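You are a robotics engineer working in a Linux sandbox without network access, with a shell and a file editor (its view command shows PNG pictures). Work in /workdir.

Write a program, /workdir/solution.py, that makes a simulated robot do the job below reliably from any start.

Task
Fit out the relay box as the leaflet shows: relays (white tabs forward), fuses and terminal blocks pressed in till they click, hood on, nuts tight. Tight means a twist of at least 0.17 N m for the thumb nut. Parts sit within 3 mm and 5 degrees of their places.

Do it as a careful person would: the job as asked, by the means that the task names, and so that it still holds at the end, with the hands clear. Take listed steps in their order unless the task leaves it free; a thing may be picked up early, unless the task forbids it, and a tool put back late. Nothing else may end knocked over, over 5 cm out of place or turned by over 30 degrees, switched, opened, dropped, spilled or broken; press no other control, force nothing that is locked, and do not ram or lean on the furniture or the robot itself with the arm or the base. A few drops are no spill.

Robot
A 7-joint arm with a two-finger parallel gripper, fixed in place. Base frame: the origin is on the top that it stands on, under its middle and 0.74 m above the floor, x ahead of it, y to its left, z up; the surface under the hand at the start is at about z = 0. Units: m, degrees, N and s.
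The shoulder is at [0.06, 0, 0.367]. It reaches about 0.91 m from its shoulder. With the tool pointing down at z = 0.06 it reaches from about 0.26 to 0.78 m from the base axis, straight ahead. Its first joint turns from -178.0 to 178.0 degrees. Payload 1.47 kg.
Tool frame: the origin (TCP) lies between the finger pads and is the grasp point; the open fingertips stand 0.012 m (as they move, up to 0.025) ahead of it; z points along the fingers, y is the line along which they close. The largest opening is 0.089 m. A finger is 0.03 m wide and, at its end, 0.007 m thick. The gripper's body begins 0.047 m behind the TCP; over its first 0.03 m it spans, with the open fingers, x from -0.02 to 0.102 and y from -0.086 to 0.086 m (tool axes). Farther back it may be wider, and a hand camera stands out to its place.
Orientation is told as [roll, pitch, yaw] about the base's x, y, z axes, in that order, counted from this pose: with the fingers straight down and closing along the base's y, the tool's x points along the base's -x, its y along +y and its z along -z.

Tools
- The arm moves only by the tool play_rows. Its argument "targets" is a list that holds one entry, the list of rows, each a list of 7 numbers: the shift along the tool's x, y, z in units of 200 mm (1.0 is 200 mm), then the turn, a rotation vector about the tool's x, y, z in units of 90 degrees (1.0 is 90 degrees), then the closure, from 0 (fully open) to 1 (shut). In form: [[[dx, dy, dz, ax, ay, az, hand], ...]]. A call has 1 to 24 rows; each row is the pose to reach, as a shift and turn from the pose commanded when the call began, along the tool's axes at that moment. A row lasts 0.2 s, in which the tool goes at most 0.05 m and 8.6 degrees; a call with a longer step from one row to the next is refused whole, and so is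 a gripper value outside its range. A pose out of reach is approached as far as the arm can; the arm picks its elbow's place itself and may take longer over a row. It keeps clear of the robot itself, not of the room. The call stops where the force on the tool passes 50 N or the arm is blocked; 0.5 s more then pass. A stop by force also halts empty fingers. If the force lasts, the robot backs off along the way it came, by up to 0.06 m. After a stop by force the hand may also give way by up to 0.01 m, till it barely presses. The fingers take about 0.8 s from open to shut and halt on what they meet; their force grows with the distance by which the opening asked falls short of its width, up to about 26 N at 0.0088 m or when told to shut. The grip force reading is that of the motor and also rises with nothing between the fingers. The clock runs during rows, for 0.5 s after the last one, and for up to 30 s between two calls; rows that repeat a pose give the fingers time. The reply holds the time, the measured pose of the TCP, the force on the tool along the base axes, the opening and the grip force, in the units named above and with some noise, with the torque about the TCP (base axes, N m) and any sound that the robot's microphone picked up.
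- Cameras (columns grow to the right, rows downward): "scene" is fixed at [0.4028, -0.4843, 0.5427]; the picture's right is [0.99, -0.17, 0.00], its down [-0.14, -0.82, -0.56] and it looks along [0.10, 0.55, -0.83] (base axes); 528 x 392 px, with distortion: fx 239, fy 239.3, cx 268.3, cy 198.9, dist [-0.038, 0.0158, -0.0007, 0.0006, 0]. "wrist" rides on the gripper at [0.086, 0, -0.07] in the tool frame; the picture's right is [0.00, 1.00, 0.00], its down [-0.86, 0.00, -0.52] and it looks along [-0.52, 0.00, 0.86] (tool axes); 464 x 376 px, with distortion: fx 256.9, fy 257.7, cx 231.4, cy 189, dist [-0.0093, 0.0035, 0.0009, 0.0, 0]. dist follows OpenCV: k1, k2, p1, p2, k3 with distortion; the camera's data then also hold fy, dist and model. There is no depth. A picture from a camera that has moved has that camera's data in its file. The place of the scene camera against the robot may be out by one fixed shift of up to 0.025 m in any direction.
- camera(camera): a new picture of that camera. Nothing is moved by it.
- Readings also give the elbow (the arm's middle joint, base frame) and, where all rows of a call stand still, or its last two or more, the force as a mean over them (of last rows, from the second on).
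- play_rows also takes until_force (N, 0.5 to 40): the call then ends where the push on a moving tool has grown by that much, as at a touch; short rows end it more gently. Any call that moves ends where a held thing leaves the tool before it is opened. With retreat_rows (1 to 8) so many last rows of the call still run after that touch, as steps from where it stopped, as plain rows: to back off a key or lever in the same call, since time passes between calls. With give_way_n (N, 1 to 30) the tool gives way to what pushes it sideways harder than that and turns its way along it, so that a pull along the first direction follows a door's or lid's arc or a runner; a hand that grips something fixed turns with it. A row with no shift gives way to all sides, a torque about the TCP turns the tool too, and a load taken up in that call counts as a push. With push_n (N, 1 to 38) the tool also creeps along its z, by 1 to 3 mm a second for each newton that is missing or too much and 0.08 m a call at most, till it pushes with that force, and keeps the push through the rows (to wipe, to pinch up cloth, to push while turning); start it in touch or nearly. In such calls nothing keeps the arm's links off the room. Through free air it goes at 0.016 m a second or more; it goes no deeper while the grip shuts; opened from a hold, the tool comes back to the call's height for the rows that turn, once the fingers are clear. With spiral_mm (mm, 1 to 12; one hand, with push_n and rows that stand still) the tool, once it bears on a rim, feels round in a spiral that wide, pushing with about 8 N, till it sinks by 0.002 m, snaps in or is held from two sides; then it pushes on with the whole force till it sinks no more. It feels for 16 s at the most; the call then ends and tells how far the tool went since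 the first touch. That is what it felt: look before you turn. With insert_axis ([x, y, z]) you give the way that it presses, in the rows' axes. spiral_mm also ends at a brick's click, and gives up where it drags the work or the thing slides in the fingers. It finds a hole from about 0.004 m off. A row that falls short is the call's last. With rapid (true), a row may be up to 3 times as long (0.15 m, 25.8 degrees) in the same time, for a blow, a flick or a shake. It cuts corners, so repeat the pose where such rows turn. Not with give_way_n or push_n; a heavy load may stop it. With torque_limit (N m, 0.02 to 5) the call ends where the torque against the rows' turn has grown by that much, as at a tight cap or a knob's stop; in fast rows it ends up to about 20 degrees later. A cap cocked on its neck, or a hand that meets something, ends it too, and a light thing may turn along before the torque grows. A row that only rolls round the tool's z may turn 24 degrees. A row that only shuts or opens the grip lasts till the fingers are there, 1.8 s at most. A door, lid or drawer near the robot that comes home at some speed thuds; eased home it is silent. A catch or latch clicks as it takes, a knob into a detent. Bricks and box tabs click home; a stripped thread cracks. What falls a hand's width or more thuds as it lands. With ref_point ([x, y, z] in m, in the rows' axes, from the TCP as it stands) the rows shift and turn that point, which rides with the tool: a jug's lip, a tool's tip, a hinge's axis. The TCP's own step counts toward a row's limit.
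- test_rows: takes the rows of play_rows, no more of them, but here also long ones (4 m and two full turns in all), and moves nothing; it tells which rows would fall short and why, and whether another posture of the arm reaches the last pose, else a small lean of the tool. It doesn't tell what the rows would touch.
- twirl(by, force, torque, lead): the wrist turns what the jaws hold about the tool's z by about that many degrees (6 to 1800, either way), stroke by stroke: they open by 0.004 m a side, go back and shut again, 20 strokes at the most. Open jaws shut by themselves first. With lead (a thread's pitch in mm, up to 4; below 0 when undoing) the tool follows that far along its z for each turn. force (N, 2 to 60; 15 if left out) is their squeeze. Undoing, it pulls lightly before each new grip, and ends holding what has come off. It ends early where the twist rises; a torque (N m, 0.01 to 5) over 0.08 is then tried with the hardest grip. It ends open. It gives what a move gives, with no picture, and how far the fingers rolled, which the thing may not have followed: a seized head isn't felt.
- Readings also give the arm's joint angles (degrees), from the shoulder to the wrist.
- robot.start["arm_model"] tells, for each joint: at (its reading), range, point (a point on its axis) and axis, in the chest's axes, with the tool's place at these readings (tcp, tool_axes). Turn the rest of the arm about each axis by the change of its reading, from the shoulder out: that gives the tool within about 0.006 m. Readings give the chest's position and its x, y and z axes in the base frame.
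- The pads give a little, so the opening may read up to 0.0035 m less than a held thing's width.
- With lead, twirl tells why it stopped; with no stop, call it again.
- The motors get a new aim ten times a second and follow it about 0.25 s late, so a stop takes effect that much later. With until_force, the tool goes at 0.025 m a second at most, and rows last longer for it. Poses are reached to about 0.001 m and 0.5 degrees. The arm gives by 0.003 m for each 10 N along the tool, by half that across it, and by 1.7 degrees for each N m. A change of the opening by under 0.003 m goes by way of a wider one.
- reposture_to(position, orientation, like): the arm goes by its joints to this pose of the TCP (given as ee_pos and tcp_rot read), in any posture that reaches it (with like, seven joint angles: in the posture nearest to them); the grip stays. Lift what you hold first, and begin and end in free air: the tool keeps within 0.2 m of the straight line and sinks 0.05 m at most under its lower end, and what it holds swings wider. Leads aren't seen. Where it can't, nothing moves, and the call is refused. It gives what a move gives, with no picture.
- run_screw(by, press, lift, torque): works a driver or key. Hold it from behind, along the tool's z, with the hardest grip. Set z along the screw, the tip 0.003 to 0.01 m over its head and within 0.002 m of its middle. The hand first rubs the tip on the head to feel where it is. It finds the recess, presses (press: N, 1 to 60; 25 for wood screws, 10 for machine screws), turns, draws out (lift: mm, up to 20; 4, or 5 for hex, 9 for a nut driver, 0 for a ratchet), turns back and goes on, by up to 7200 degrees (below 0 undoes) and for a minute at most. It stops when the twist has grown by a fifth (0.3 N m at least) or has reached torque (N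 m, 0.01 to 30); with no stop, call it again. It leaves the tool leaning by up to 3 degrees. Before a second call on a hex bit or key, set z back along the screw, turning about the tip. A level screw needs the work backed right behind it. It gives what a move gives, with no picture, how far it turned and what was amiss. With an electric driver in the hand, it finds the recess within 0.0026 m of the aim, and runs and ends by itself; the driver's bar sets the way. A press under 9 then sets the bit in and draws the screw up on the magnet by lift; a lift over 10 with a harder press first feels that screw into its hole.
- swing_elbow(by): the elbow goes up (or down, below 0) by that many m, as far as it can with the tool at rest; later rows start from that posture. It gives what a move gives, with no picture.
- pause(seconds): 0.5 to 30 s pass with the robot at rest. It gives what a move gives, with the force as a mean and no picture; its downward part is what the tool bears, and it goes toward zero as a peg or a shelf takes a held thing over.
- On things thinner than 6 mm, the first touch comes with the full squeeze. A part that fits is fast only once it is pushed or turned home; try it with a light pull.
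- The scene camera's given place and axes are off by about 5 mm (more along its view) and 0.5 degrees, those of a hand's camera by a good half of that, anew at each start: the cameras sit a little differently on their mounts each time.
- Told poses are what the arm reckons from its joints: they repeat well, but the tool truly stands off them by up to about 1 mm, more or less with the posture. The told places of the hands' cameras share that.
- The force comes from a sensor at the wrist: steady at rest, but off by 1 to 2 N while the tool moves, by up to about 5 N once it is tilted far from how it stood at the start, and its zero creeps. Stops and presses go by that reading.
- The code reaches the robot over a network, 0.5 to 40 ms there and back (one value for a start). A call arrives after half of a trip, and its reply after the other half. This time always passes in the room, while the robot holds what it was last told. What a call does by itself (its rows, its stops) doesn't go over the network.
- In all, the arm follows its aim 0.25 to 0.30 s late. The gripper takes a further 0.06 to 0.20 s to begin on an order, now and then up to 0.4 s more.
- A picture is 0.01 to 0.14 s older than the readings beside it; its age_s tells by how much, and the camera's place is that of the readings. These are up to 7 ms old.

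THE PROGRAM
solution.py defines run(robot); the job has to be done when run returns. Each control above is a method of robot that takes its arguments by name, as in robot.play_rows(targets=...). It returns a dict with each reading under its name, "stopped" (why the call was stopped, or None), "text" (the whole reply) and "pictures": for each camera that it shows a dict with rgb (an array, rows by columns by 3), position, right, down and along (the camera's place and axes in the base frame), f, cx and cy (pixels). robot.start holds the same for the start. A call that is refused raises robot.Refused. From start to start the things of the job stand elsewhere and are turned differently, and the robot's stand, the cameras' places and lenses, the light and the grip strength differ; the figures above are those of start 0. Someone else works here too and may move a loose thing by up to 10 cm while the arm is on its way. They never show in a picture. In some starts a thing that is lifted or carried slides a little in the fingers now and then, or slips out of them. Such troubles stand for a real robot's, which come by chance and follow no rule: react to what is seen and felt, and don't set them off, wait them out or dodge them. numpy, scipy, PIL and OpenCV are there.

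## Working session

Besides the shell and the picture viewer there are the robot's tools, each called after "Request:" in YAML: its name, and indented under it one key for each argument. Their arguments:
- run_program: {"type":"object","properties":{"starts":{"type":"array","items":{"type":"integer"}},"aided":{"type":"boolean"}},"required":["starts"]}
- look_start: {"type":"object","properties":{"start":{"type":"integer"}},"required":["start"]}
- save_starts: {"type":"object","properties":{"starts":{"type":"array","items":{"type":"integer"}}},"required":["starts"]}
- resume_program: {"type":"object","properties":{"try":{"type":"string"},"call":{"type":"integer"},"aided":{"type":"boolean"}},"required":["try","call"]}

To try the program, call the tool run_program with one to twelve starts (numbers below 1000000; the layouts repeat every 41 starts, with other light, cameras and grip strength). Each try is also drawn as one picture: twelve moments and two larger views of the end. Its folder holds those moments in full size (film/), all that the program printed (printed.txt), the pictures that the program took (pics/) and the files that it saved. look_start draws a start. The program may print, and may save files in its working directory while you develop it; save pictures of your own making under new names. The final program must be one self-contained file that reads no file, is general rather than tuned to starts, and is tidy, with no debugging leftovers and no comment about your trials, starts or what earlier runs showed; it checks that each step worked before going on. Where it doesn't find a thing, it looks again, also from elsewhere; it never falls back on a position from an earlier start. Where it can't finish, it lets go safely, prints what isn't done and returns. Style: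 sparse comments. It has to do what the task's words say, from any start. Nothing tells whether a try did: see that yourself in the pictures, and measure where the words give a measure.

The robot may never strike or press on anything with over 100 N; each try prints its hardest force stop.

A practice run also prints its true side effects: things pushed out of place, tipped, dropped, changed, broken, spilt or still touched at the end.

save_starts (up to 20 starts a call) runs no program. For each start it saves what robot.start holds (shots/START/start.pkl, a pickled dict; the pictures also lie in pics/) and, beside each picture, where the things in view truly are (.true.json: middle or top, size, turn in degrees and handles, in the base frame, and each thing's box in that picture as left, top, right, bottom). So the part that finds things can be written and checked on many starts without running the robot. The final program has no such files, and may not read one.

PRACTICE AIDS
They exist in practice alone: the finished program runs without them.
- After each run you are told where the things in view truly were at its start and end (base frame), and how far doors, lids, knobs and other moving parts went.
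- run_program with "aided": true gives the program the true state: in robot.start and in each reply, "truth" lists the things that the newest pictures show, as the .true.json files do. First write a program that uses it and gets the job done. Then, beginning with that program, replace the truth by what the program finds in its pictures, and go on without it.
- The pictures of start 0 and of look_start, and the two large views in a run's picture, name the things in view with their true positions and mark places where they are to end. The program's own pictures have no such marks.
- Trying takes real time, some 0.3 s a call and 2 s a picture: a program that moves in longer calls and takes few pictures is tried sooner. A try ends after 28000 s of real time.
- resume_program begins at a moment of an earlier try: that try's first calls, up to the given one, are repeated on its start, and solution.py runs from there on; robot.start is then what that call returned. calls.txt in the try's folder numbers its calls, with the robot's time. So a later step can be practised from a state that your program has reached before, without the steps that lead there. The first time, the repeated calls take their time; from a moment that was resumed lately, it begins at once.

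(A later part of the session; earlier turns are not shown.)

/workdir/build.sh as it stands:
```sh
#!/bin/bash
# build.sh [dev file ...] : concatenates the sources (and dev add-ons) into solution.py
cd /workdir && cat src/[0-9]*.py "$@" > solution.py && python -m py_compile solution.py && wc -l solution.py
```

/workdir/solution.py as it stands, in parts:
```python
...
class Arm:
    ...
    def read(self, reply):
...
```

```bash
cd /workdir; cat src/10_geom* src/20_arm*
```

```text
"""Fits out the relay box: relays, fuses, terminal blocks, hood, thumb nuts.

Poses are 4x4 matrices in the base frame, in metres; shapes are given in mm.
"""
from collections import namedtuple
from contextlib import suppress
from itertools import permutations, product

import cv2
import numpy as np
from scipy.spatial import ConvexHull
from scipy.spatial.transform import Rotation

MM = 1e-3
UP = np.array([0.0, 0.0, 1.0])
DOWN = np.diag([-1.0, 1.0, -1.0, 1.0])
CORNERS = np.array(list(product((-1, 1), repeat=3)), float)


class Trouble(Exception):
    """A step did not work; the caller may try another way."""


class Mishap(Trouble):
    """A part was moved or slipped, through no fault of the way it was handled."""


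# ---------------------------------------------------------------- geometry

def turn(axis, degrees):
    a = np.radians(degrees)
    i, j = {"x": (1, 2), "y": (2, 0), "z": (0, 1)}[axis]
    T = np.tile(np.eye(4), np.shape(a) + (1, 1))
    T[..., i, i] = T[..., j, j] = np.cos(a)
    T[..., j, i] = np.sin(a)
    T[..., i, j] = -np.sin(a)
    return T


def shift(*xyz):
    xyz = np.asarray(xyz[0] if len(xyz) == 1 else xyz, float)
    T = np.tile(np.eye(4), xyz.shape[:-1] + (1, 1))
    T[..., :3, 3] = xyz
    return T


def nudge(step):
    """The pose for a shift (first three) and a rotation vector (last three)."""
    T = shift(step[..., :3])
    T[..., :3, :3] = Rotation.from_rotvec(step[..., 3:]).as_matrix()
    return T


def offset(A, B):
    """The inverse of nudge, for the pose B as seen from A."""
    D = inv(A) @ B
    return np.concatenate([D[..., :3, 3], Rotation.from_matrix(D[..., :3, :3]).as_rotvec()], -1)


def moved(T, step):
    """Shifts a pose and turns it about its origin, both along the outer axes."""
    out = nudge(step) @ T
    out[..., :3, 3] = T[..., :3, 3] + step[..., :3]
    return out


def motion(A, B):
    """The step that takes A to B by `moved`."""
    rotation = Rotation.from_matrix(B[..., :3, :3] @ A[..., :3, :3].swapaxes(-1, -2))
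    return np.concatenate([(B - A)[..., :3, 3], rotation.as_rotvec()], -1)


def inv(T):
    return np.linalg.inv(T)


def apply(T, points):
    return np.asarray(points) @ T[:3, :3].T + T[:3, 3]


def norm(v):
    return np.linalg.norm(v, axis=-1)


def unit(v):
    return v / (norm(v)[..., None] + 1e-12)


def apart(A, B):
    """Distance and angle (degrees) between poses."""
    cos = ((A[..., :3, :3] * B[..., :3, :3]).sum((-1, -2)) - 1) / 2
    return norm(A[..., :3, 3] - B[..., :3, 3]), np.degrees(np.arccos(np.clip(cos, -1, 1)))


def lean(T):
    return np.degrees(np.arccos(np.clip(T[..., 2, 2], -1, 1)))


def heading(v):
    return np.degrees(np.arctan2(v[..., 1], v[..., 0]))


def level(T, z):
    return shift(T[0, 3], T[1, 3], z) @ turn("z", heading(T[:3, 0]))


def between(A, B, count):
    return A @ nudge(np.linspace(0, 1, count + 1)[1:, None] * offset(A, B))


def about(point, T):
    return shift(point) @ T @ shift(-np.asarray(point))


class Boxes:
    """Oriented boxes: poses T and half sizes."""

    def __init__(self, T, half):
        self.T, self.half = T, half

    @staticmethod
    def of(*spans):
        s = np.array(spans, float).reshape(-1, 3, 2) * MM
        return Boxes(shift(s.mean(2)), np.abs(s[..., 1] - s[..., 0]) / 2)

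    def __add__(self, other):
        return Boxes(np.concatenate([self.T, other.T]), np.concatenate([self.half, other.half]))

    def __getitem__(self, index):
        return Boxes(self.T[index], self.half[index])

    def at(self, T):
        return Boxes(T @ self.T, self.half)

    def grown(self, margin):
        return Boxes(self.T, self.half + margin)

    def corners(self):
        local = CORNERS * self.half[:, None]
        return local @ self.T[:, :3, :3].transpose(0, 2, 1) + self.T[:, None, :3, 3]

    def local(self, points):
        R = self.T[:, :3, :3]
        flat = np.reshape(points, (-1, 3)) @ R.transpose(1, 0, 2).reshape(3, -1)
        return flat.reshape(np.shape(points)[:-1] + (len(R), 3)) - np.einsum("mi,mij->mj", self.T[:, :3, 3], R)

    def distance(self, points):
        return norm(np.maximum(np.abs(self.local(points)) - self.half, 0))

    def hide(self, eye, points):
        """Whether a box lies between the eye and each point."""
        a, b = self.local(eye), self.local(points)
        d = np.where(np.abs(b - a) < 1e-9, 1e-9, b - a)
        t0, t1 = (-self.half - a) / d, (self.half - a) / d
        enter, leave = np.minimum(t0, t1).max(-1), np.maximum(t0, t1).min(-1)
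        return ((enter < leave) & (enter < 1) & (leave > 0)).any(-1)

    def gap(self, poses, others, cap=0.01):
        """Least separation (below 0: overlap) from the others, for each pose of these boxes."""
        poses = np.reshape(poses, (-1, 4, 4))
        if len(poses) > 400:
            return np.concatenate([self.gap(poses[i:i + 400], others, cap) for i in range(0, len(poses), 400)])
        result = np.full(len(poses), float(cap))
        if not len(poses):
            return result
        T = poses[:, None] @ self.T
        k, n, m = np.nonzero(others.distance(T[..., :3, 3]) - norm(self.half)[:, None] < cap)
        A, B, a, b = T[k, n], others.T[m], self.half[n], others.half[m]
        R = A[:, :3, :3].transpose(0, 2, 1) @ B[:, :3, :3]
        t = np.einsum("pi,pij->pj", B[:, :3, 3] - A[:, :3, 3], A[:, :3, :3])
        Q = np.abs(R)
        sep = np.maximum((np.abs(t) - a - np.einsum("pij,pj->pi", Q, b)).max(1),
                         (np.abs(np.einsum("pi,pij->pj", t, R)) - b - np.einsum("pij,pi->pj", Q, a)).max(1))
        for i, j in product(range(3), repeat=2):
            i1, i2, j1, j2 = (i + 1) % 3, (i + 2) % 3, (j + 1) % 3, (j + 2) % 3
            s = (np.abs(t[:, i2] * R[:, i1, j] - t[:, i1] * R[:, i2, j])
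                 - a[:, i1] * Q[:, i2, j] - a[:, i2] * Q[:, i1, j] - b[:, j1] * Q[:, i, j2] - b[:, j2] * Q[:, i, j1])
            length = np.sqrt(np.maximum(1 - R[:, i, j] ** 2, 1e-12))
            sep = np.where(length > 0.02, np.maximum(sep, s / length), sep)
        np.minimum.at(result, k, sep)
        return result


# ---------------------------------------------------------------- the robot

WIDEST = 0.0887
BACK = 0.04
STAND = Boxes.of((-175, 140, -130, 220, 68, 102), (-115, 115, -50, 50, 0, 70), (-50, 50, -115, 115, 0, 70),
                 (-90, 90, -90, 90, 0, 70), (-130, -60, 138, 208, 100, 1400))
LOW = Boxes.of((-2000, 2000, -2000, 2000, -100, 38))
COLUMN = Boxes.of((5, 115, -55, 55, 100, 300), (-5, 125, -65, 65, 100, 115), (-15, 135, -75, 75, 300, 420))
BODY = (Boxes.of((-23, 23, -58, 58, -80, -47), (-31, 31, -57, 57, -120, -80), (-40, 40, -58, 55, -200, -120),
                 (-64, -30, -19, 19, -129, -88), (30, 85, -7, 7, -135, -95))
        + Boxes.of((-16, 16, -17, 17, -32, 1)).at(shift(0.086, 0, -0.07) @ turn("y", -31)))


def fingertip(width):
    """How far the fingertips stand ahead of the TCP at this opening."""
    return np.sqrt(0.055 ** 2 - (width / 2 - 0.009) ** 2) - 0.030


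def fingers(width, inner=None):
    """Both fingers (pads first), swept from the opening `inner` to `width`."""
    a, b, z = (width if inner is None else inner) / 2 / MM, width / 2 / MM, fingertip(width) / MM
    return Boxes.of(*[(-x, x, s * a, s * (b + thick), z - back, z - front)
                      for x, thick, front, back in ((15.5, 6.6, 0, 9), (15.5, 9.5, 9, 44), (10.5, 14, 9, 24),
                                                    (10.5, 15.5, 24, 44), (18, 21, 42, 56), (18, 38, 54, 66),
                                                    (12, 54, 62, 92))
                      for s in (-1, 1)])


def hand(width, inner=None):
    """The hand with the margins that it needs."""
    f = fingers(width, inner)
    return f[:8].grown(0.6 * MM) + f[8:].grown(2 * MM) + BODY.grown(4 * MM)


def backed(tool, way=BACK):
    return tool @ shift(0, 0, -way)


def raised(tool, way=BACK):
    return shift(0, 0, way) @ tool


def lifted(tool):
    return shift(unit(UP - tool[:3, 2]) * BACK) @ tool


class Chain:
    """Kinematics of the arm, whose axes run z, y, z, y, z, y, z when it stands straight up."""

    def __init__(self, model, chest):
        points, axes = np.array(model["point"]), unit(np.array(model["axis"]))
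        tool = shift(model["tcp"])
        tool[:3, :3] = np.array(model["tool_axes"]).T
        for i in range(6, -1, -1):
            back = about(points[i], nudge(np.r_[0, 0, 0, -axes[i] * np.radians(model["at"][i])]))
            points[i + 1:] = apply(back, points[i + 1:])
            tool = back @ tool
        tool[:3, :3] = np.round(tool[:3, :3])
        self.points, self.tool = points + chest, shift(chest) @ tool
        self.range = np.array(model["range"])

    def links(self, q):
        T, out = np.eye(4), []
        for i, axis in enumerate("zyzyzyz"):
            T = T @ about(self.points[i], turn(axis, q[..., i]))
            out.append(T)
        return out

    def pose(self, q):
        return self.links(q)[6] @ self.tool

    def gap(self, q, obstacles):
        """Clearance of the forearm and wrist from the obstacles, and of the hand from the upper arm."""
        L, P = self.links(q), self.points
        at = lambda i, p: L[i][..., :3, :3] @ p + L[i][..., :3, 3]
        side = np.array([0, 0.04, 0])
        balls = [(at(3, P[3]), 0.095), (at(5, P[5] + side), 0.055), (at(5, P[5] - side), 0.055),
                 (at(5, P[6]), 0.048), (at(5, P[6] - 0.06 * UP), 0.05), (at(5, P[6] - 0.11 * UP), 0.05)]
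        balls += [(at(3, P[4] - d * UP), 0.058) for d in (0.07, 0.14, 0.21, 0.28)]
        gap = np.min([obstacles.distance(c).min(-1) - r for c, r in balls], 0)
        for p, r in (((0.097, 0, -0.088), 0.025), ((0, 0, -0.1), 0.06), ((0, 0, -0.01), 0.04)):
            c = at(6, apply(self.tool, p))
            for u in (0.3, 0.6, 0.9):
                gap = np.minimum(gap, norm(c - at(2, P[1] + u * (P[3] - P[1]))) - r - 0.065)
            for d in (0.08, 0.16, 0.24):
                gap = np.minimum(gap, norm(c - at(3, P[4] - d * UP)) - r - 0.055)
        return gap

    def postures(self, poses):
        """All elbow-out solutions over a grid of the last joint, and what each costs."""
        S, E, W, F = self.points[[1, 3, 5, 6]]
        q7 = np.tile(np.arange(-170, 171, 4.0), 2)
        flip = np.arange(len(q7)) >= len(q7) / 2
        L6 = (poses @ inv(self.tool))[:, None] @ about(F, turn("z", -q7))
        d = L6[..., :3, :3] @ W + L6[..., :3, 3] - S
        a, b = E - S, W - E
        cos = (norm(d) ** 2 - a @ a - b @ b) / (2 * norm(a) * norm(b))
        straight = np.degrees(np.arctan2(a[0], a[2]) - np.arctan2(b[0], b[2]))
        q4 = straight + np.degrees(np.arccos(np.clip(cos, -1, 1)))
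        back = turn("y", -q4)[..., :3, :3]
        v = back @ a + b
        y6 = L6[..., :3, 1]
        sin = -(d * y6).sum(-1) / v[..., 0]
        q5 = np.degrees(np.arcsin(np.clip(sin, -1, 1)))
        q5 = np.where(flip, (360 - q5) % 360 - 180, q5)
        R5 = turn("z", q5)[..., :3, :3]

        def frame(u, w):
            u, n = unit(u), unit(np.cross(u, w))
            return np.stack([u, n, np.cross(u, n)], -1)
        R4 = frame(d, y6) @ frame(v, R5[..., 1]).swapaxes(-1, -2)
        R6, R3 = (R4 @ R5).swapaxes(-1, -2) @ L6[..., :3, :3], R4 @ back
        q6 = np.degrees(np.arctan2(R6[..., 0, 2], R6[..., 2, 2]))
        s = np.where(R3[..., 2, 0] > 0, -1, 1)
        q1 = heading(s[..., None] * R3[..., 2])
        q3 = np.degrees(np.arctan2(s * R3[..., 2, 1], -s * R3[..., 2, 0]))
        q = np.stack([q1, s * lean(R3), q3, q4, q5, q6, q7 + 0 * q1], -1)
        room = np.minimum(q - self.range[:, 0], self.range[:, 1] - q)
        elbow = (R3 @ a) * [1, 1, 0]
        aside = np.abs(np.cross(unit(d * [1, 1, 0]), elbow)[..., 2])
        cost = ((aside / 0.12) ** 2 + (np.maximum(20 - room, 0) ** 2).sum(-1) / 150 + (q5 / 130) ** 2
                + (np.maximum(straight + 25 - q4, 0) / 10) ** 2 + (np.maximum(np.abs(q6) - 105, 0) / 15) ** 2
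                + np.maximum(0.1 - (R3 @ a)[..., 2], 0) * 20)
        good = (np.abs(sin) <= 1) & (q4 > straight + 7) & (cos > -1) & (room.min(-1) > 1.5)
        return q, np.where(good, cost, np.inf)

    def solve(self, poses, near=None, pull=1.0):
        """The best posture for each pose, and its cost (inf where there is none)."""
        poses = np.reshape(poses, (-1, 4, 4))
        best, costs = np.zeros((len(poses), 7)), np.zeros(len(poses))
        for i in range(0, len(poses), 200):
            q, cost = self.postures(poses[i:i + 200])
            if near is not None:
                way = np.abs(q - near)
                cost = cost + pull * (way.max(-1) / 120 + way.sum(-1) / 400)
            pick = np.arange(len(q)), cost.argmin(1)
            best[i:i + 200], costs[i:i + 200] = q[pick], cost[pick]
        return best, costs


class Arm:
    """Motion. Keeps the commanded pose, since rows count from it."""

    def __init__(self, robot):
        self.robot, self.heard = robot, ""
        self.chain = Chain(robot.start["arm_model"], np.array(robot.start["chest position"]))
        self.read(robot.start)
        self.aim = self.pose.copy()
        self.closure = float(np.clip(1 - self.width / WIDEST, 0, 1))
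        self.load = Boxes.of()

    def read(self, reply):
        self.reply = reply
        self.pose = shift(reply["ee_pos"])
        self.pose[:3, :3] = Rotation.from_euler("xyz", reply["tcp_rot"], degrees=True).as_matrix() @ DOWN[:3, :3]
        self.joints = np.array(reply["joint angles"], float)
        self.width = reply["gripper_width"]
        self.stopped = reply["stopped"]
        self.heard += str(reply.get("heard") or "")

    def call(self, name, **arguments):
        try:
            self.read(getattr(self.robot, name)(**arguments))
        except self.robot.Refused as refusal:
            raise Trouble(f"{name} was refused: {refusal}") from None

    def rows(self, poses):
        steps = offset(self.aim, np.array(poses)) / np.repeat([0.2, np.pi / 2], 3)
        return [[[*map(float, step), self.closure] for step in steps]]

    def play(self, poses, **options):
        start = self.aim
        self.call("play_rows", targets=self.rows(poses), **options)
        way, angle = apart(self.pose, poses[-1])
        if self.stopped and "row's line" in self.stopped:
            line = np.concatenate([start[None], between(start, poses[-1], 400)])
            self.aim = line[np.argmin(apart(line, self.pose)[0] + 1e-4 * apart(line, self.pose)[1])]
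        elif self.stopped or "push_n" in options or "give_way_n" in options or way > 0.004 or angle > 2:
            self.aim = self.pose.copy()
        else:
            self.aim = poses[-1].copy()

    def line(self, goal, step=0.03, settle=0, **options):
        """Goes straight; tells whether it arrived."""
        way, angle = apart(self.aim, goal)
        poses = [*between(self.aim, goal, int(max(way / step, angle / 7.5)) + 1)] + [goal] * settle
        for i in range(0, len(poses), 24):
            self.play(poses[i:i + 24], **options)
            if self.stopped:
                return False
        way, angle = apart(self.pose, goal)
        return way < 0.003 and angle < 2

    def grip(self, width):
        closure = float(np.clip(1 - width / WIDEST, 0, 1))
        if closure != self.closure:
            self.closure = closure
            self.play([self.aim])

    def swing(self, pose, q):
        """Goes by the joints or, where that is refused, by rows along the same curve; tells whether it arrived."""
        rpy = Rotation.from_matrix((pose @ DOWN)[:3, :3]).as_euler("xyz", degrees=True)
        self.stopped = None
        with suppress(Trouble):
            self.call("reposture_to", position=pose[:3, 3].tolist(), orientation=rpy.tolist(), like=q.tolist())
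            arrived = not self.stopped and apart(self.pose, pose)[0] < 0.004
            self.aim = (pose if arrived else self.pose).copy()
            return arrived
        curve = self.chain.pose(np.linspace(self.joints, q, 400))
        curve = moved(curve, np.linspace(motion(curve[0], self.aim), motion(curve[-1], pose), 400))
        way, angle = apart(curve[:-1], curve[1:])
        rows = np.cumsum(np.maximum(way / 0.035, angle / 6)).astype(int)
        poses = [*curve[1:-1][np.diff(rows) > 0], pose, pose]
        for i in range(0, len(poses), 24):
            if "would fall short" in self.robot.test_rows(targets=self.rows(poses[i:i + 24]))["text"]:
                return False
            self.play(poses[i:i + 24])
            if self.stopped or apart(self.aim, poses[i:i + 24][-1])[0] > 0.004:
                return False
        return True

    def outline(self):
        return hand(self.width) + self.load

    def route(self, goal, posture, obstacles, refused):
        """Legs (pose, posture or None for a straight one) that keep clear of the obstacles."""
        chain, shape = self.chain, self.outline()
        need = min(0.015, shape.gap([self.aim, goal], obstacles, 0.02).min() / 2)
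        arm_need = min(0.01, chain.gap(np.array([self.joints, posture]), obstacles).min() - 0.005)

        def sweeps(q0, q1):
            if any(np.abs(np.r_[q0, q1] - pair).max() < 8 for pair in refused):
                return False
            q = np.linspace(q0, q1, int(np.abs(q1 - q0).max() / 3) + 3)
            T = chain.pose(q)
            p, a, b = T[:, :3, 3], T[0, :3, 3], T[-1, :3, 3]
            foot = a + np.clip((p - a) @ (b - a) / (norm(b - a) ** 2 + 1e-9), 0, 1)[:, None] * (b - a)
            return (norm(p - foot).max() < 0.18 and p[:, 2].min() > min(a[2], b[2]) - 0.04
                    and shape.gap(T, obstacles + LOW, 0.02).min() > max(need, 0.012) and chain.gap(q, obstacles).min() > arm_need)

        def gates(pose, q):
            """Poses in free air from which a straight move leads to this one."""
            found, outward = [(pose, q)], unit((pose[:3, 3] - chain.points[0]) * [1, 1, 0])
            shifted = [shift(away * outward + max(height - pose[2, 3], 0) * UP) @ pose
                       for height, away in ((0.13, 0), (0.18, 0), (0.15, 0.07), (0.24, 0), (0.22, 0.12), (0.08, 0.12), (0.32, 0.04))]
            bent = [chain.pose(q + [0, shoulder, 0, elbow, 0, 0, 0]) for shoulder, elbow in ((-15, 0), (0, -15), (-15, -15), (0, -30))]
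            for T in shifted[:3] + [backed(pose, 0.06)] + bent + shifted[3:]:
                (near,), (cost,) = chain.solve(T, q, 20)
                if (T[2, 3] > pose[2, 3] + 0.01 and cost < 35 and chain.gap(near, obstacles) > arm_need
                        and shape.gap(between(pose, T, 10), obstacles, 0.02).min() > need):
                    found.append((T, near))
            return found

        way, angle = apart(self.aim, goal)
        if angle < 40 and way < 0.2 and np.abs(posture - self.joints).max() < 45 and not refused:
            if shape.gap(between(self.aim, goal, 12), obstacles, 0.02).min() > need:
                return [(goal, None)]
        pairs = sorted(product(enumerate(gates(self.aim, self.joints)), enumerate(gates(goal, posture))),
                       key=lambda pair: pair[0][0] + pair[1][0])
        for detour in [None, *product((0.5, 0.1, 0.9), ((0, 125, 55), (15, 110, 60), (-10, 110, 50)))]:
            for (i, (a, qa)), (j, (b, qb)) in pairs[::1 if detour is None else 3]:
                path = [qa, qb]
                if detour:
                    share, (shoulder, elbow, wrist) = detour
                    bearing = heading((a + share * (b - a))[:3, 3] - chain.points[0])
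                    path.insert(1, np.array([bearing, shoulder, 0, elbow, 0, wrist, qa[6] + share * (qb[6] - qa[6])]))
                if all(sweeps(q0, q1) for q0, q1 in zip(path, path[1:])):
                    return [(a, None)] * (i > 0) + [(chain.pose(q), q) for q in path[1:-1]] + [(b, qb)] + [(goal, None)] * (j > 0)
        raise Trouble("no clear way")

    def travel(self, goal, posture, obstacles):
        """Goes through free air to a pose."""
        refused = []
        for _ in range(16):
            legs = self.route(goal, posture, obstacles, refused)
            swings = sum(q is not None for _, q in legs)
            whole = swings == 0 or swings == 1 and legs[0][1] is not None
            for pose, q in legs if whole else legs[:1]:
                pair = np.zeros(14) if q is None else np.r_[self.joints, q]
                arrived = self.line(pose, 0.04, settle=1) if q is None else self.swing(pose, q)
                if self.stopped:
                    raise (Mishap if "left the tool" in self.stopped else Trouble)(self.stopped)
                if not arrived:
                    refused.append(pair)
                    break
            if whole and arrived:
                return
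        raise Trouble("no clear way")
```

```bash
cd /workdir; ./build.sh dev/log.py; python -c "import ast;ast.parse(open('solution.py').read())"; cat src/60_plan* src/70_job*
```

```text
1786 solution.py
# ---------------------------------------------------------------- planning grasps

STEEPEST = 63
Move = namedtuple("Move", "cost grasp width opening rough goal first second")


def twins(kind, pose):
    """The poses in which a part looks the same."""
    return pose @ turn("z", np.arange(0, 360, {RELAY: 360, NUT: 30}.get(kind, 180)))


class Grasps:
    """Tool poses in a part's frame, with the fingertips level with its middle; `way` numbers their directions.

    The fingers close along the y axis of `frame` on a body with the half sizes `half`, or on its `outline` (x, z).
    """

    def __init__(self, frame, half, angles, sides, yaws=(0, 180), cost=0, outline=None):
        self.width, self.cost, self.area = 2 * half[1], cost, max(4 * half[0] * half[2], 200e-6)
        face = half * np.array(list(product(np.linspace(-0.95, 0.95, 14), [0], np.linspace(-0.95, 0.95, 14))))
        if outline is not None:
            planes = ConvexHull(outline).equations
            inside = (face[:, ::2] @ planes[:, :2].T + planes[:, 2] < 0).all(1)
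            face, self.area = face[inside], self.area * inside.mean()
        rows = []
        for way, (angle, yaw) in enumerate(product(angles, yaws)):
            tool = turn("y", angle) @ DOWN
            x, _, z = (face @ tool[:3, :3]).T
            for side in np.array(sides) * MM:
                under = np.abs(x - side) < 0.0145
                if under.mean() > 0.3:
                    rows.append((way, frame @ turn("z", yaw) @ tool @ shift(side, 0, -fingertip(self.width)), side,
                                 np.where(under, z, np.inf), min(z[under].min() + 0.017, z.max() - 0.0005)))
        self.way, self.poses, self.side, self.spots, self.deepest = (np.array(column) for column in zip(*rows))

    def at(self, index, depth):
        return self.poses[index] @ shift(depth[:, None] * UP)

    def hold(self, index, depth):
        """The side (mm) of a square as large as the patch that a pad covers."""
        return np.sqrt((self.spots[index] < depth[:, None]).mean(1) * self.area) / MM

    def narrow(self, index, depth, pose, shape, obstacles):
        """Of these grasps, those that can take a part at a pose, and how deep they can go."""
        keep = (pose @ self.poses[index])[:, 2, 2] < -np.cos(np.radians(STEEPEST))
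        index, high = index[keep], depth[keep]
        low = np.minimum(np.quantile(self.spots[index], min(45e-6 / self.area, 1), axis=1, method="lower"), high)
        obstacles = obstacles[obstacles.distance(pose[:3, 3]) < 0.26]
        keep = shape.gap(pose @ self.at(index, low), obstacles, MM) > 0.4 * MM
        index, low, high = index[keep], low[keep], high[keep]
        for share in (1, 0.5, 0.5, 0.5, 0.5):
            middle, todo = low + share * (high - low), high - low > 0.4 * MM
            free = np.ones(len(index), bool)
            free[todo] = shape.gap(pose @ self.at(index[todo], middle[todo]), obstacles, MM) > 0.4 * MM
            low, high = np.where(free & todo, middle, low), np.where(free, high, middle)
        keep = self.hold(index, low) > 6.3
        return index[keep], low[keep]

    def best(self, index, depth):
        """The firmest grasp for each direction, and its cost."""
        cost = self.cost + 70 / self.hold(index, depth) + np.abs(self.side[index]) * 40
        order = np.argsort(cost)
        order = order[np.unique(self.way[index[order]], return_index=True)[1]]
        return index[order], depth[order], cost[order]


def square_grasps(kind, from_top):
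    """Grasps with the pads flat on two sides of a part."""
    angles, sides = ([0], range(-6, 7, 3)) if from_top else (range(-180, 180, 5), range(-21, 22, 3))
    if kind is NUT:
        return [Grasps(np.eye(4), kind.half * [0.15, 1, 1], angles[::2], range(-12, 13, 3), range(0, 360, 30))]
    rim = np.array([0, MM * (kind is FUSE), 0])
    across = [Grasps(turn("z", 90), kind.half[[1, 0, 2]] + rim, angles, sides)]
    return [Grasps(np.eye(4), kind.half + rim, angles, sides)] + ([] if kind is HOOD else across)


def rough_grasps(kind, pose):
    """Grasps from above across a part as it lies; it may turn as the fingers close."""
    found, flat = [], np.abs(pose[2, :3]).argmin()
    for yaw in np.arange(0, 180, 7.5):
        frame = inv(pose) @ shift(pose[:3, 3]) @ turn("z", heading(pose[:3, flat]) + yaw)
        corners = apply(inv(frame), kind.corners)
        low, high = corners.min(0), corners.max(0)
        body = apply(inv(frame), CORNERS * kind.half) - (low + high) / 2
        found.append(Grasps(frame @ shift((low + high) / 2), (high - low) / 2 * [0.6, 1, 1], range(-48, 49, 6), range(-9, 10, 3),
                            cost=1 + 6 * abs(np.sin(np.radians(2 * yaw))), outline=body[:, ::2]))
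    return found


def moves(chain, tables, pose, goals, obstacles, shunned):
    """Ways to take a part from a pose to any of the goals with one of the grasps in the tables, the best first.

    Tool poses like the shunned ones come last.
    """
    def effort(tools):
        postures, cost = chain.solve(tools)
        cost += (lean(tools @ DOWN) / 55) ** 4 + (postures[:, 6] / 150) ** 2
        for tool in shunned:
            way, angle = apart(tools, tool)
            cost += 12 * ((way < 0.03) & (angle < 25))
        return postures, np.where(chain.gap(postures, obstacles) > 0.006, cost, np.inf)

    def approach(tool, posture, shape, ends):
        """The posture at the first of the ends, if the ways to all of them are clear."""
        path = np.concatenate([between(tool, end, 5) for end in ends])
        postures, cost = chain.solve(np.array(ends), posture, 10)
        if cost.max() < 30 and shape.gap(path, obstacles, MM).min() > 0 and chain.gap(postures, obstacles).min() > 0.006:
            return postures[0]

    found = []
    for grasps in tables:
        for spare in (8 * MM, 4.5 * MM):
            shape = hand(grasps.width + spare, grasps.width)
            index, depth = grasps.narrow(np.arange(len(grasps.way)), grasps.deepest, pose, shape, obstacles)
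            picks, deep, grip = grasps.best(index, depth)
            first, cost = np.zeros((grasps.way.max() + 1, 7)), np.full(grasps.way.max() + 1, np.inf)
            first[grasps.way[picks]], cost[grasps.way[picks]] = effort(pose @ grasps.at(picks, deep))
            keep, before = cost[grasps.way[index]] < 25, len(found)
            for goal in goals if keep.any() else ():
                both, deep, grip = grasps.best(*grasps.narrow(index[keep], depth[keep], goal, shape, obstacles))
                tools = grasps.at(both, deep)
                second, total = effort(goal @ tools)
                total += (grip + cost[grasps.way[both]] + 3 * (spare < 8 * MM) + 3 * apart(pose, goal)[0]
                          + np.abs(second - first[grasps.way[both]])[:, 4] / 70)
                found += [Move(total[i], tools[i], grasps.width, grasps.width + spare, grasps.cost > 0, goal,
                               first[grasps.way[both[i]]], second[i]) for i in np.nonzero(total < 45)[0]]
            if min((move.cost for move in found[before:]), default=np.inf) < 12:
                break
    for move in sorted(found, key=lambda move: move.cost):
        shape, a, b = hand(move.opening, move.width), pose @ move.grasp, move.goal @ move.grasp
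        first = approach(a, move.first, shape, [backed(a), lifted(a)])
        second = None if first is None else approach(b, move.second, shape, [raised(b), backed(b)])
        if second is not None:
            yield move._replace(first=first, second=second)


# ---------------------------------------------------------------- the job

RELAYS = ("blue", "orange", "orange", "blue")
FUSES = ("red", "yellow", "purple", "white")
HOOD_TOP = 75
PINS = 8 * MM
TWIST = 0.25
NUT_TURNS = 5


class Fitter(Bench):
    """Handles the parts."""

    def seats(self, part):
        """The free places of a part in the box, as the leaflet shows them, in the frame of the box."""
        if part.kind is HOOD:
            places = [(0, STUDS[0][1], HOOD_TOP)]
        elif part.kind is NUT:
            places = [(*stud, HOOD_TOP + 4) for stud in STUDS]
        elif part.kind in BLOCKS:
            places = [(HEADER_X[part.kind.name], HEADER_Y, SOCKET_TOP)]
        else:
            row, y = (RELAYS, RELAY_Y) if part.kind is RELAY else (FUSES, FUSE_Y)
            places = [(x, y, SOCKET_TOP) for x, colour in zip(SOCKET_X, row) if colour == part.colour]
        poses = [shift(np.array(place) * MM + part.kind.half[2] * UP) for place in places]
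        return [pose for pose in poses if all(p.seat is None or apart(p.seat, pose)[0] > 0.008 for p in self.parts)]

    def moves(self, part, tables, pose, goals):
        return moves(self.arm.chain, tables, pose, goals, self.obstacles(part), part.shunned)

    def to_seat(self, part, pose):
        goals = [goal for seat in self.seats(part) for goal in twins(part.kind, self.box @ seat)]
        return next(self.moves(part, square_grasps(part.kind, True), pose, goals), None)

    def free_spots(self, part, count):
        """Level places with room around them, at an easy reach."""
        grid = np.array(list(product(range(-380, 421, 20), range(-340, 121, 20), [40]))) * MM
        x, y, _ = np.abs(grid / MM - [*BOARD[:2], 0]).T
        grid = apply(self.box, grid[np.abs(np.maximum(x - BOARD[2] / 2, y - BOARD[3] / 2)) > 35])
        room = self.obstacles(part)[2:].distance(grid - 0.025 * UP).min(1)
        reach = norm((grid - self.arm.chain.points[0])[:, :2])
        cost = 25 * np.maximum(0.13 - room, 0) + 10 * np.abs(reach - 0.44) + 1.5 * norm(grid - part.last) + 9 * (room < 0.045)
        spots = []
        for _ in range(count):
            spots.append(grid[cost.argmin()])
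            cost[norm(grid - spots[-1]) < 0.09] = np.inf
        return spots

    def stands(self, part):
        """Upright poses from which a part can go into the box: its nests or, for a nut, the table."""
        kind = part.kind
        if kind in (NUT, HOOD):
            poses = settled(kind, shift(self.free_spots(part, 2)), FLOORS.at(self.box))
        else:
            poses = [self.box @ shift(x * MM, y * MM, NEST_TOP * MM + kind.half[2]) for x, y, *_ in NESTS[kind.name]]
            others = self.obstacles(part)[len(self.room.T):]
            poses = [pose for pose in poses if kind.shape.solid.gap(pose, others)[0] > 4 * MM]
        poses = [goal for pose in poses for goal in twins(FUSE if kind is RELAY else kind, pose)]
        return [pose for pose in poses if kind is NUT or self.to_seat(part, pose)]

    def plan(self, part):
        """The next move for a part, and where it leads: to its seat, to a stand or onto the table."""
        kind, direct = part.kind, self.to_seat(part, part.pose)
        if direct and direct.cost < 16:
            return direct, "seat"
        stands, square = self.stands(part), square_grasps(kind, False)
        move = next(self.moves(part, square, part.pose, stands), None)
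        if direct and (not move or direct.cost < move.cost + 6):
            return direct, "seat"
        if move and move.cost < 15:
            return move, "stand"
        floors = FLOORS.at(self.box)
        places = np.array([shift(spot) @ turn("z", yaw) for spot in self.free_spots(part, 2) for yaw in range(0, 360, 45)])
        sides = [turn("y", 90), turn("y", -90)] + [turn("x", 90), turn("x", -90)] * (kind in (RELAY, *BLOCKS))
        rests = settled(kind, np.concatenate([places @ side for side in sides]), floors)
        as_it_lies = grounded(kind, places @ shift(-part.pose[:3, 3]) @ part.pose, floors)
        best = move.cost - 3 if move else np.inf, move, "stand"
        for tables, goals, where in ((square, rests, "table"), (rough_grasps(kind, part.pose), as_it_lies, "anyhow")):
            tried = set()
            for aside in self.moves(part, tables, part.pose, goals):
                if aside.goal.tobytes() not in tried and len(tried) < 10 and best[0] > 12:
                    tried.add(aside.goal.tobytes())
                    onward = next(self.moves(part, square, settled(kind, aside.goal[None], floors)[0], stands), None)
                    cost = max(onward.cost if onward else 30 + lean(aside.goal) / 20, aside.cost + 4 * (where == "anyhow"))
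                    best = min(best, (cost, aside, where), key=lambda choice: choice[0])
                elif len(tried) == 10 or best[0] <= 12:
                    break
            if best[0] < 14:
                break
        if best[1] is None:
            raise Trouble("no way to grasp it")
        return best[1:]

    def confirm(self, part):
        """A last look at a part, from just before the grasp; gives its pose."""
        view, shape = self.snap(), part.kind.shape
        pose = fit([view], shape, part.pose, (4, 3, 2, 2), (5e-4, 5e-4, 1e-5, 1e-4, 1e-4, 0.01), part.pose)[0]
        shown = self.shown(part, [view], pose)
        if shown is not None and support([view], shape, pose)[0] + 0.3 * shown < 0.42:
            again = part.missed is not None and norm(part.missed - part.last) < 0.003
            part.missed = part.last
            if not again:
                raise Mishap("it is no longer where it was")
            return part.pose
        return pose

    def take(self, part, move):
        """Picks a part up; gives its pose in the tool frame."""
        arm = self.arm
        arm.grip(move.opening)
        arm.travel(backed(part.pose @ move.grasp), move.first, self.obstacles())
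        pose = self.confirm(part)
        tool = pose @ move.grasp
        arm.line(backed(tool, 0.025), 0.01)
        arm.line(tool, 0.004, settle=2, until_force=4)
        if apart(arm.pose, tool)[0] > 0.0025:
            arm.line(backed(arm.aim), 0.01)
            raise Trouble("the fingers met something")
        if arm.stopped:
            arm.line(raised(arm.aim, 0.7 * MM))
        arm.grip(0)
        held = inv(arm.pose) @ pose
        held[1, 3] = inv(move.grasp)[1, 3]
        if not (0.005 if move.rough else move.width - 0.005) < arm.width < move.width + 0.003:
            self.let_go(move.opening)
            raise Trouble("the grasp missed")
        part.pose, arm.load = None, part.kind.shape.solid.at(held).grown(MM + 0.006 * move.rough)
        arm.line(lifted(arm.aim), 0.008)
        self.check_hold()
        return held

    def holding(self):
        return len(self.arm.load.T) > 0 and self.arm.closure == 1 and self.arm.width > 0.004

    def check_hold(self):
        if self.arm.stopped and self.holding():
            self.arm.call("pause", seconds=0.8)
        if not self.holding():
            raise Mishap("it slipped out of the fingers")

    def let_go(self, opening):
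        arm = self.arm
        arm.grip(opening)
        arm.load = Boxes.of()
        arm.line(backed(arm.aim), 0.01)

    def in_hand(self, part, held):
        """Looks whether a part has slid down or turned between the fingers; gives its pose in the tool frame."""
        self.check_hold()
        if part.kind is HOOD:
            return held
        view, kind = self.snap(), part.kind
        view.T = self.camera
        ray, down = unit(held[:3, 3] - view.eye), unit(-self.arm.pose[2, :3] * [1, 0, 1])
        across = np.cross(ray, [0, 1, 0])
        slid = shift(np.arange(-6, 12.1, 0.5)[:, None] * MM * (down if abs(down @ across) > 0.5 else across)) @ held
        steps = np.array(list(product(range(-6, 7, 3), [0], range(-6, 10, 3), [0], range(-32, 33, 8), [0])))
        starts = moved(np.repeat(held[None], len(steps), 0), steps * np.repeat([MM, np.pi / 180], 3))
        turned = fit([view], kind.shape, starts, (5, 4, 3, 2, 1.5), (0.001, 0.0003, 0.001, 0.01, 0.04, 0.005), starts)
        poses = np.concatenate([slid, turned])
        gained, total = cover([view], [evidence(view, part.colour, self.grey)], kind, poses)
        way, angle = apart(poses, held)
        merit = support([view], kind.shape, poses) + gained / (total.max() + 50) / 2 - way * 15 - angle / 250
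        merit[len(slid):] -= 0.42
        best = merit.argmax()
        return held if way[best] < 1.8 * MM and angle[best] < 4 else poses[best]

    def lower(self, part, goal, held, height):
        """Brings a held part to a height over its goal."""
        arm = self.arm
        arm.load = part.kind.shape.solid.at(held).grown(MM)
        arm.line(raised(goal @ inv(held), height + 0.012), 0.01)
        self.check_hold()
        arm.line(raised(goal @ inv(held), height), 0.003, settle=1, until_force=3)

    def proud(self, goal, held):
        return (self.arm.pose @ held)[2, 3] - goal[2, 3]

    def feel_in(self, force):
        """Feels a held part into its hole, and pushes."""
        arm = self.arm
        arm.play([arm.aim] * 3, push_n=force, spiral_mm=4, insert_axis=(-arm.aim[2, :3]).tolist())

    def set_down(self, part, move, held):
        arm = self.arm
        self.lower(part, move.goal, held, 0.004 + 0.008 * move.rough)
        if not arm.stopped:
            arm.line(raised(move.goal @ inv(held), -0.002), 0.001, until_force=2)
        part.put(settled(part.kind, (arm.pose @ held)[None], FLOORS.at(self.box))[0], 3 * MM)
        self.let_go(move.opening)

    def slip_on(self, part, goal, held, rim, sunk):
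        """Lowers a held part into a nest or over a stud, till it is less than `sunk` over its goal.

        Where it bears on the rim instead, it feels round.
        """
        arm = self.arm
        for attempt in range(3):
            self.lower(part, goal, held, rim + 4 * MM)
            if not arm.stopped:
                arm.line(raised(goal @ inv(held), -3 * MM), 0.002, until_force=3)
            self.check_hold()
            if self.proud(goal, held) > sunk:
                self.feel_in(5)
                sunk += MM * ("two sides" in str(arm.stopped))
            if self.proud(goal, held) < sunk and norm((arm.pose @ held - goal)[:2, 3]) < 5 * MM:
                return
            arm.line(raised(arm.aim, 0.025), 0.01)
            held = self.in_hand(part, held)
        raise Trouble("it would not go on")

    def plug_in(self, part, move, held):
        """Presses a held part into its socket till it clicks."""
        arm, goal = self.arm, move.goal
        for force in (25, 30, 30):
            arm.heard = ""
            self.lower(part, goal, held, PINS + 2 * MM)
            self.check_hold()
            self.feel_in(force)
            if "snap" in arm.heard:
                self.fitted(part, goal)
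                return self.let_go(move.opening)
            held = self.in_hand(part, held)
            if force > 25 and self.proud(goal, held) < PINS - 3 * MM:
                part.put(arm.pose @ held, MM)
                self.let_go(move.opening)
                return self.press_home(part, move)
            arm.line(raised(arm.aim, 0.025), 0.01)
            held = self.in_hand(part, held)
        raise Trouble("it would not click in")

    def press_home(self, part, move):
        """Presses on a part that stands in its socket, with the shut fingers."""
        arm, tool = self.arm, move.goal @ move.grasp
        tool[:3, 3] = move.goal[:3, 3] + (part.kind.half[2] + fingertip(0)) * UP
        arm.line(raised(tool, 0.02), 0.01)
        arm.grip(0)
        arm.line(raised(tool, PINS + 2 * MM), 0.005)
        arm.play([arm.aim] * 20, push_n=36)
        proud = arm.pose[2, 3] - tool[2, 3]
        arm.line(raised(tool), 0.01)
        if "snap" not in arm.heard and abs(proud) > 1.2 * MM:
            raise Trouble("it would not click in")
        self.fitted(part, move.goal)

    def screw_on(self, part, move, held):
        """Sets a held nut on its stud and tightens it."""
        arm, rolled = self.arm, 0
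        self.slip_on(part, move.goal, held, (STUD_TOP - HOOD_TOP) * MM, 7 * MM)
        arm.load, part.last = Boxes.of(), move.goal[:3, 3]
        for attempt in range(6):
            arm.call("twirl", by=1800, force=15, torque=TWIST, lead=1.0)
            arm.aim, arm.closure = arm.pose.copy(), 1 - arm.width / WIDEST
            rolled += arm.reply.get("fingers rolled") or 0
            if arm.stopped:
                break
        tight = "rose to the torque" in str(arm.stopped) and rolled > NUT_TURNS * 360
        self.let_go(move.opening + 0.004)
        if not tight:
            raise Trouble("it did not run down the stud")
        self.fitted(part, move.goal)

    def fitted(self, part, pose):
        part.put(pose)
        part.seat = inv(self.box) @ pose

    def place(self, part, move, where, held):
        clear = 0.06 if part.kind is HOOD else BACK
        self.arm.travel(raised(move.goal @ inv(held), clear), move.second, self.obstacles())
        self.check_hold()
        if not move.rough:
            held = self.in_hand(part, held)
        if where == "seat" and part.kind is HOOD:
            self.slip_on(part, move.goal, held, (STUD_TOP - HOOD_TOP + 4) * MM, 6.5 * MM)
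            self.fitted(part, move.goal)
            self.let_go(move.opening)
        elif where == "seat":
            (self.screw_on if part.kind is NUT else self.plug_in)(part, move, held)
        elif where == "stand" and part.kind in PLUGS:
            self.slip_on(part, move.goal, held, PINS, 5.5 * MM)
            part.put(move.goal, MM)
            self.let_go(move.opening)
        else:
            self.set_down(part, move, held)

    def handle(self, part):
        """Takes a part one move nearer to its seat; tells whether its pose is then known."""
        move, where = self.plan(part)
        tool = part.pose @ move.grasp
        try:
            held = self.take(part, move)
            tool = move.goal @ move.grasp
            self.place(part, move, where, held)
        except Trouble as trouble:
            if not isinstance(trouble, Mishap):
                part.shunned.append(tool)
            raise
        return where == "stand" and part.kind in PLUGS

    def abandon(self, part):
        """Leaves the hand empty and clear, after a step went wrong."""
        arm = self.arm
        if len(arm.load.T):
            part.last = (arm.pose @ arm.load.T[0])[:3, 3]
            arm.call("pause", seconds=1)
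        if self.holding():
            tools = np.array([shift(spot) @ turn("z", yaw) @ shift(-arm.aim[:3, 3]) @ arm.aim
                              for spot in self.free_spots(part, 2) for yaw in range(0, 360, 30)])
            tools[:, 2, 3] = 0.13
            postures, cost = arm.chain.solve(tools, arm.joints)
            for i in np.argsort(cost)[:6]:
                with suppress(Trouble):
                    arm.travel(tools[i], postures[i], self.obstacles())
                    break
            if self.holding():
                arm.line(raised(arm.aim, -arm.aim[2, 3]), 0.004, until_force=3)
            part.last = (arm.pose @ arm.load.T[0])[:3, 3]
            self.let_go(arm.width + 0.012)
        arm.load = Boxes.of()
        if hand(arm.width).gap(arm.aim, self.obstacles(), 0.02)[0] < 0.01:
            arm.line(lifted(arm.aim), 0.008, until_force=8)

    def install(self, part):
        known, failures = False, 0
        for _ in range(12):
            try:
                if not known:
                    self.inspect(part)
                known = self.handle(part)
            except Trouble as trouble:
                print(f"{part}: {trouble}")
                known, failures = False, failures + 1
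                self.abandon(part)
            if part.seat is not None or failures == 4:
                return

    def work(self):
        self.find_fixture()
        for kinds in ([RELAY], [FUSE], BLOCKS, [HOOD], [NUT]):
            parts = [part for part in self.parts if part.kind in kinds]
            for part in parts * 2:
                if part.seat is None:
                    self.install(part)
            if any(part.seat is None for part in parts):
                return

    def withdraw(self):
        arm = self.arm
        if self.holding():
            self.abandon(next(part for part in self.parts if part.pose is None))
        arm.line(raised(arm.aim, max(0.2 - arm.aim[2, 3], 0)), 0.02, until_force=8)


def run(robot):
    fitter = Fitter(robot)
    for step in (fitter.work, fitter.withdraw):
        try:
            step()
        except Trouble as trouble:
            print(f"Stopped: {trouble}")
    undone = [str(part) for part in fitter.parts if part.seat is None]
    print(f"Not fitted: {', '.join(undone)}" if undone else "The relay box is fitted out.")
```

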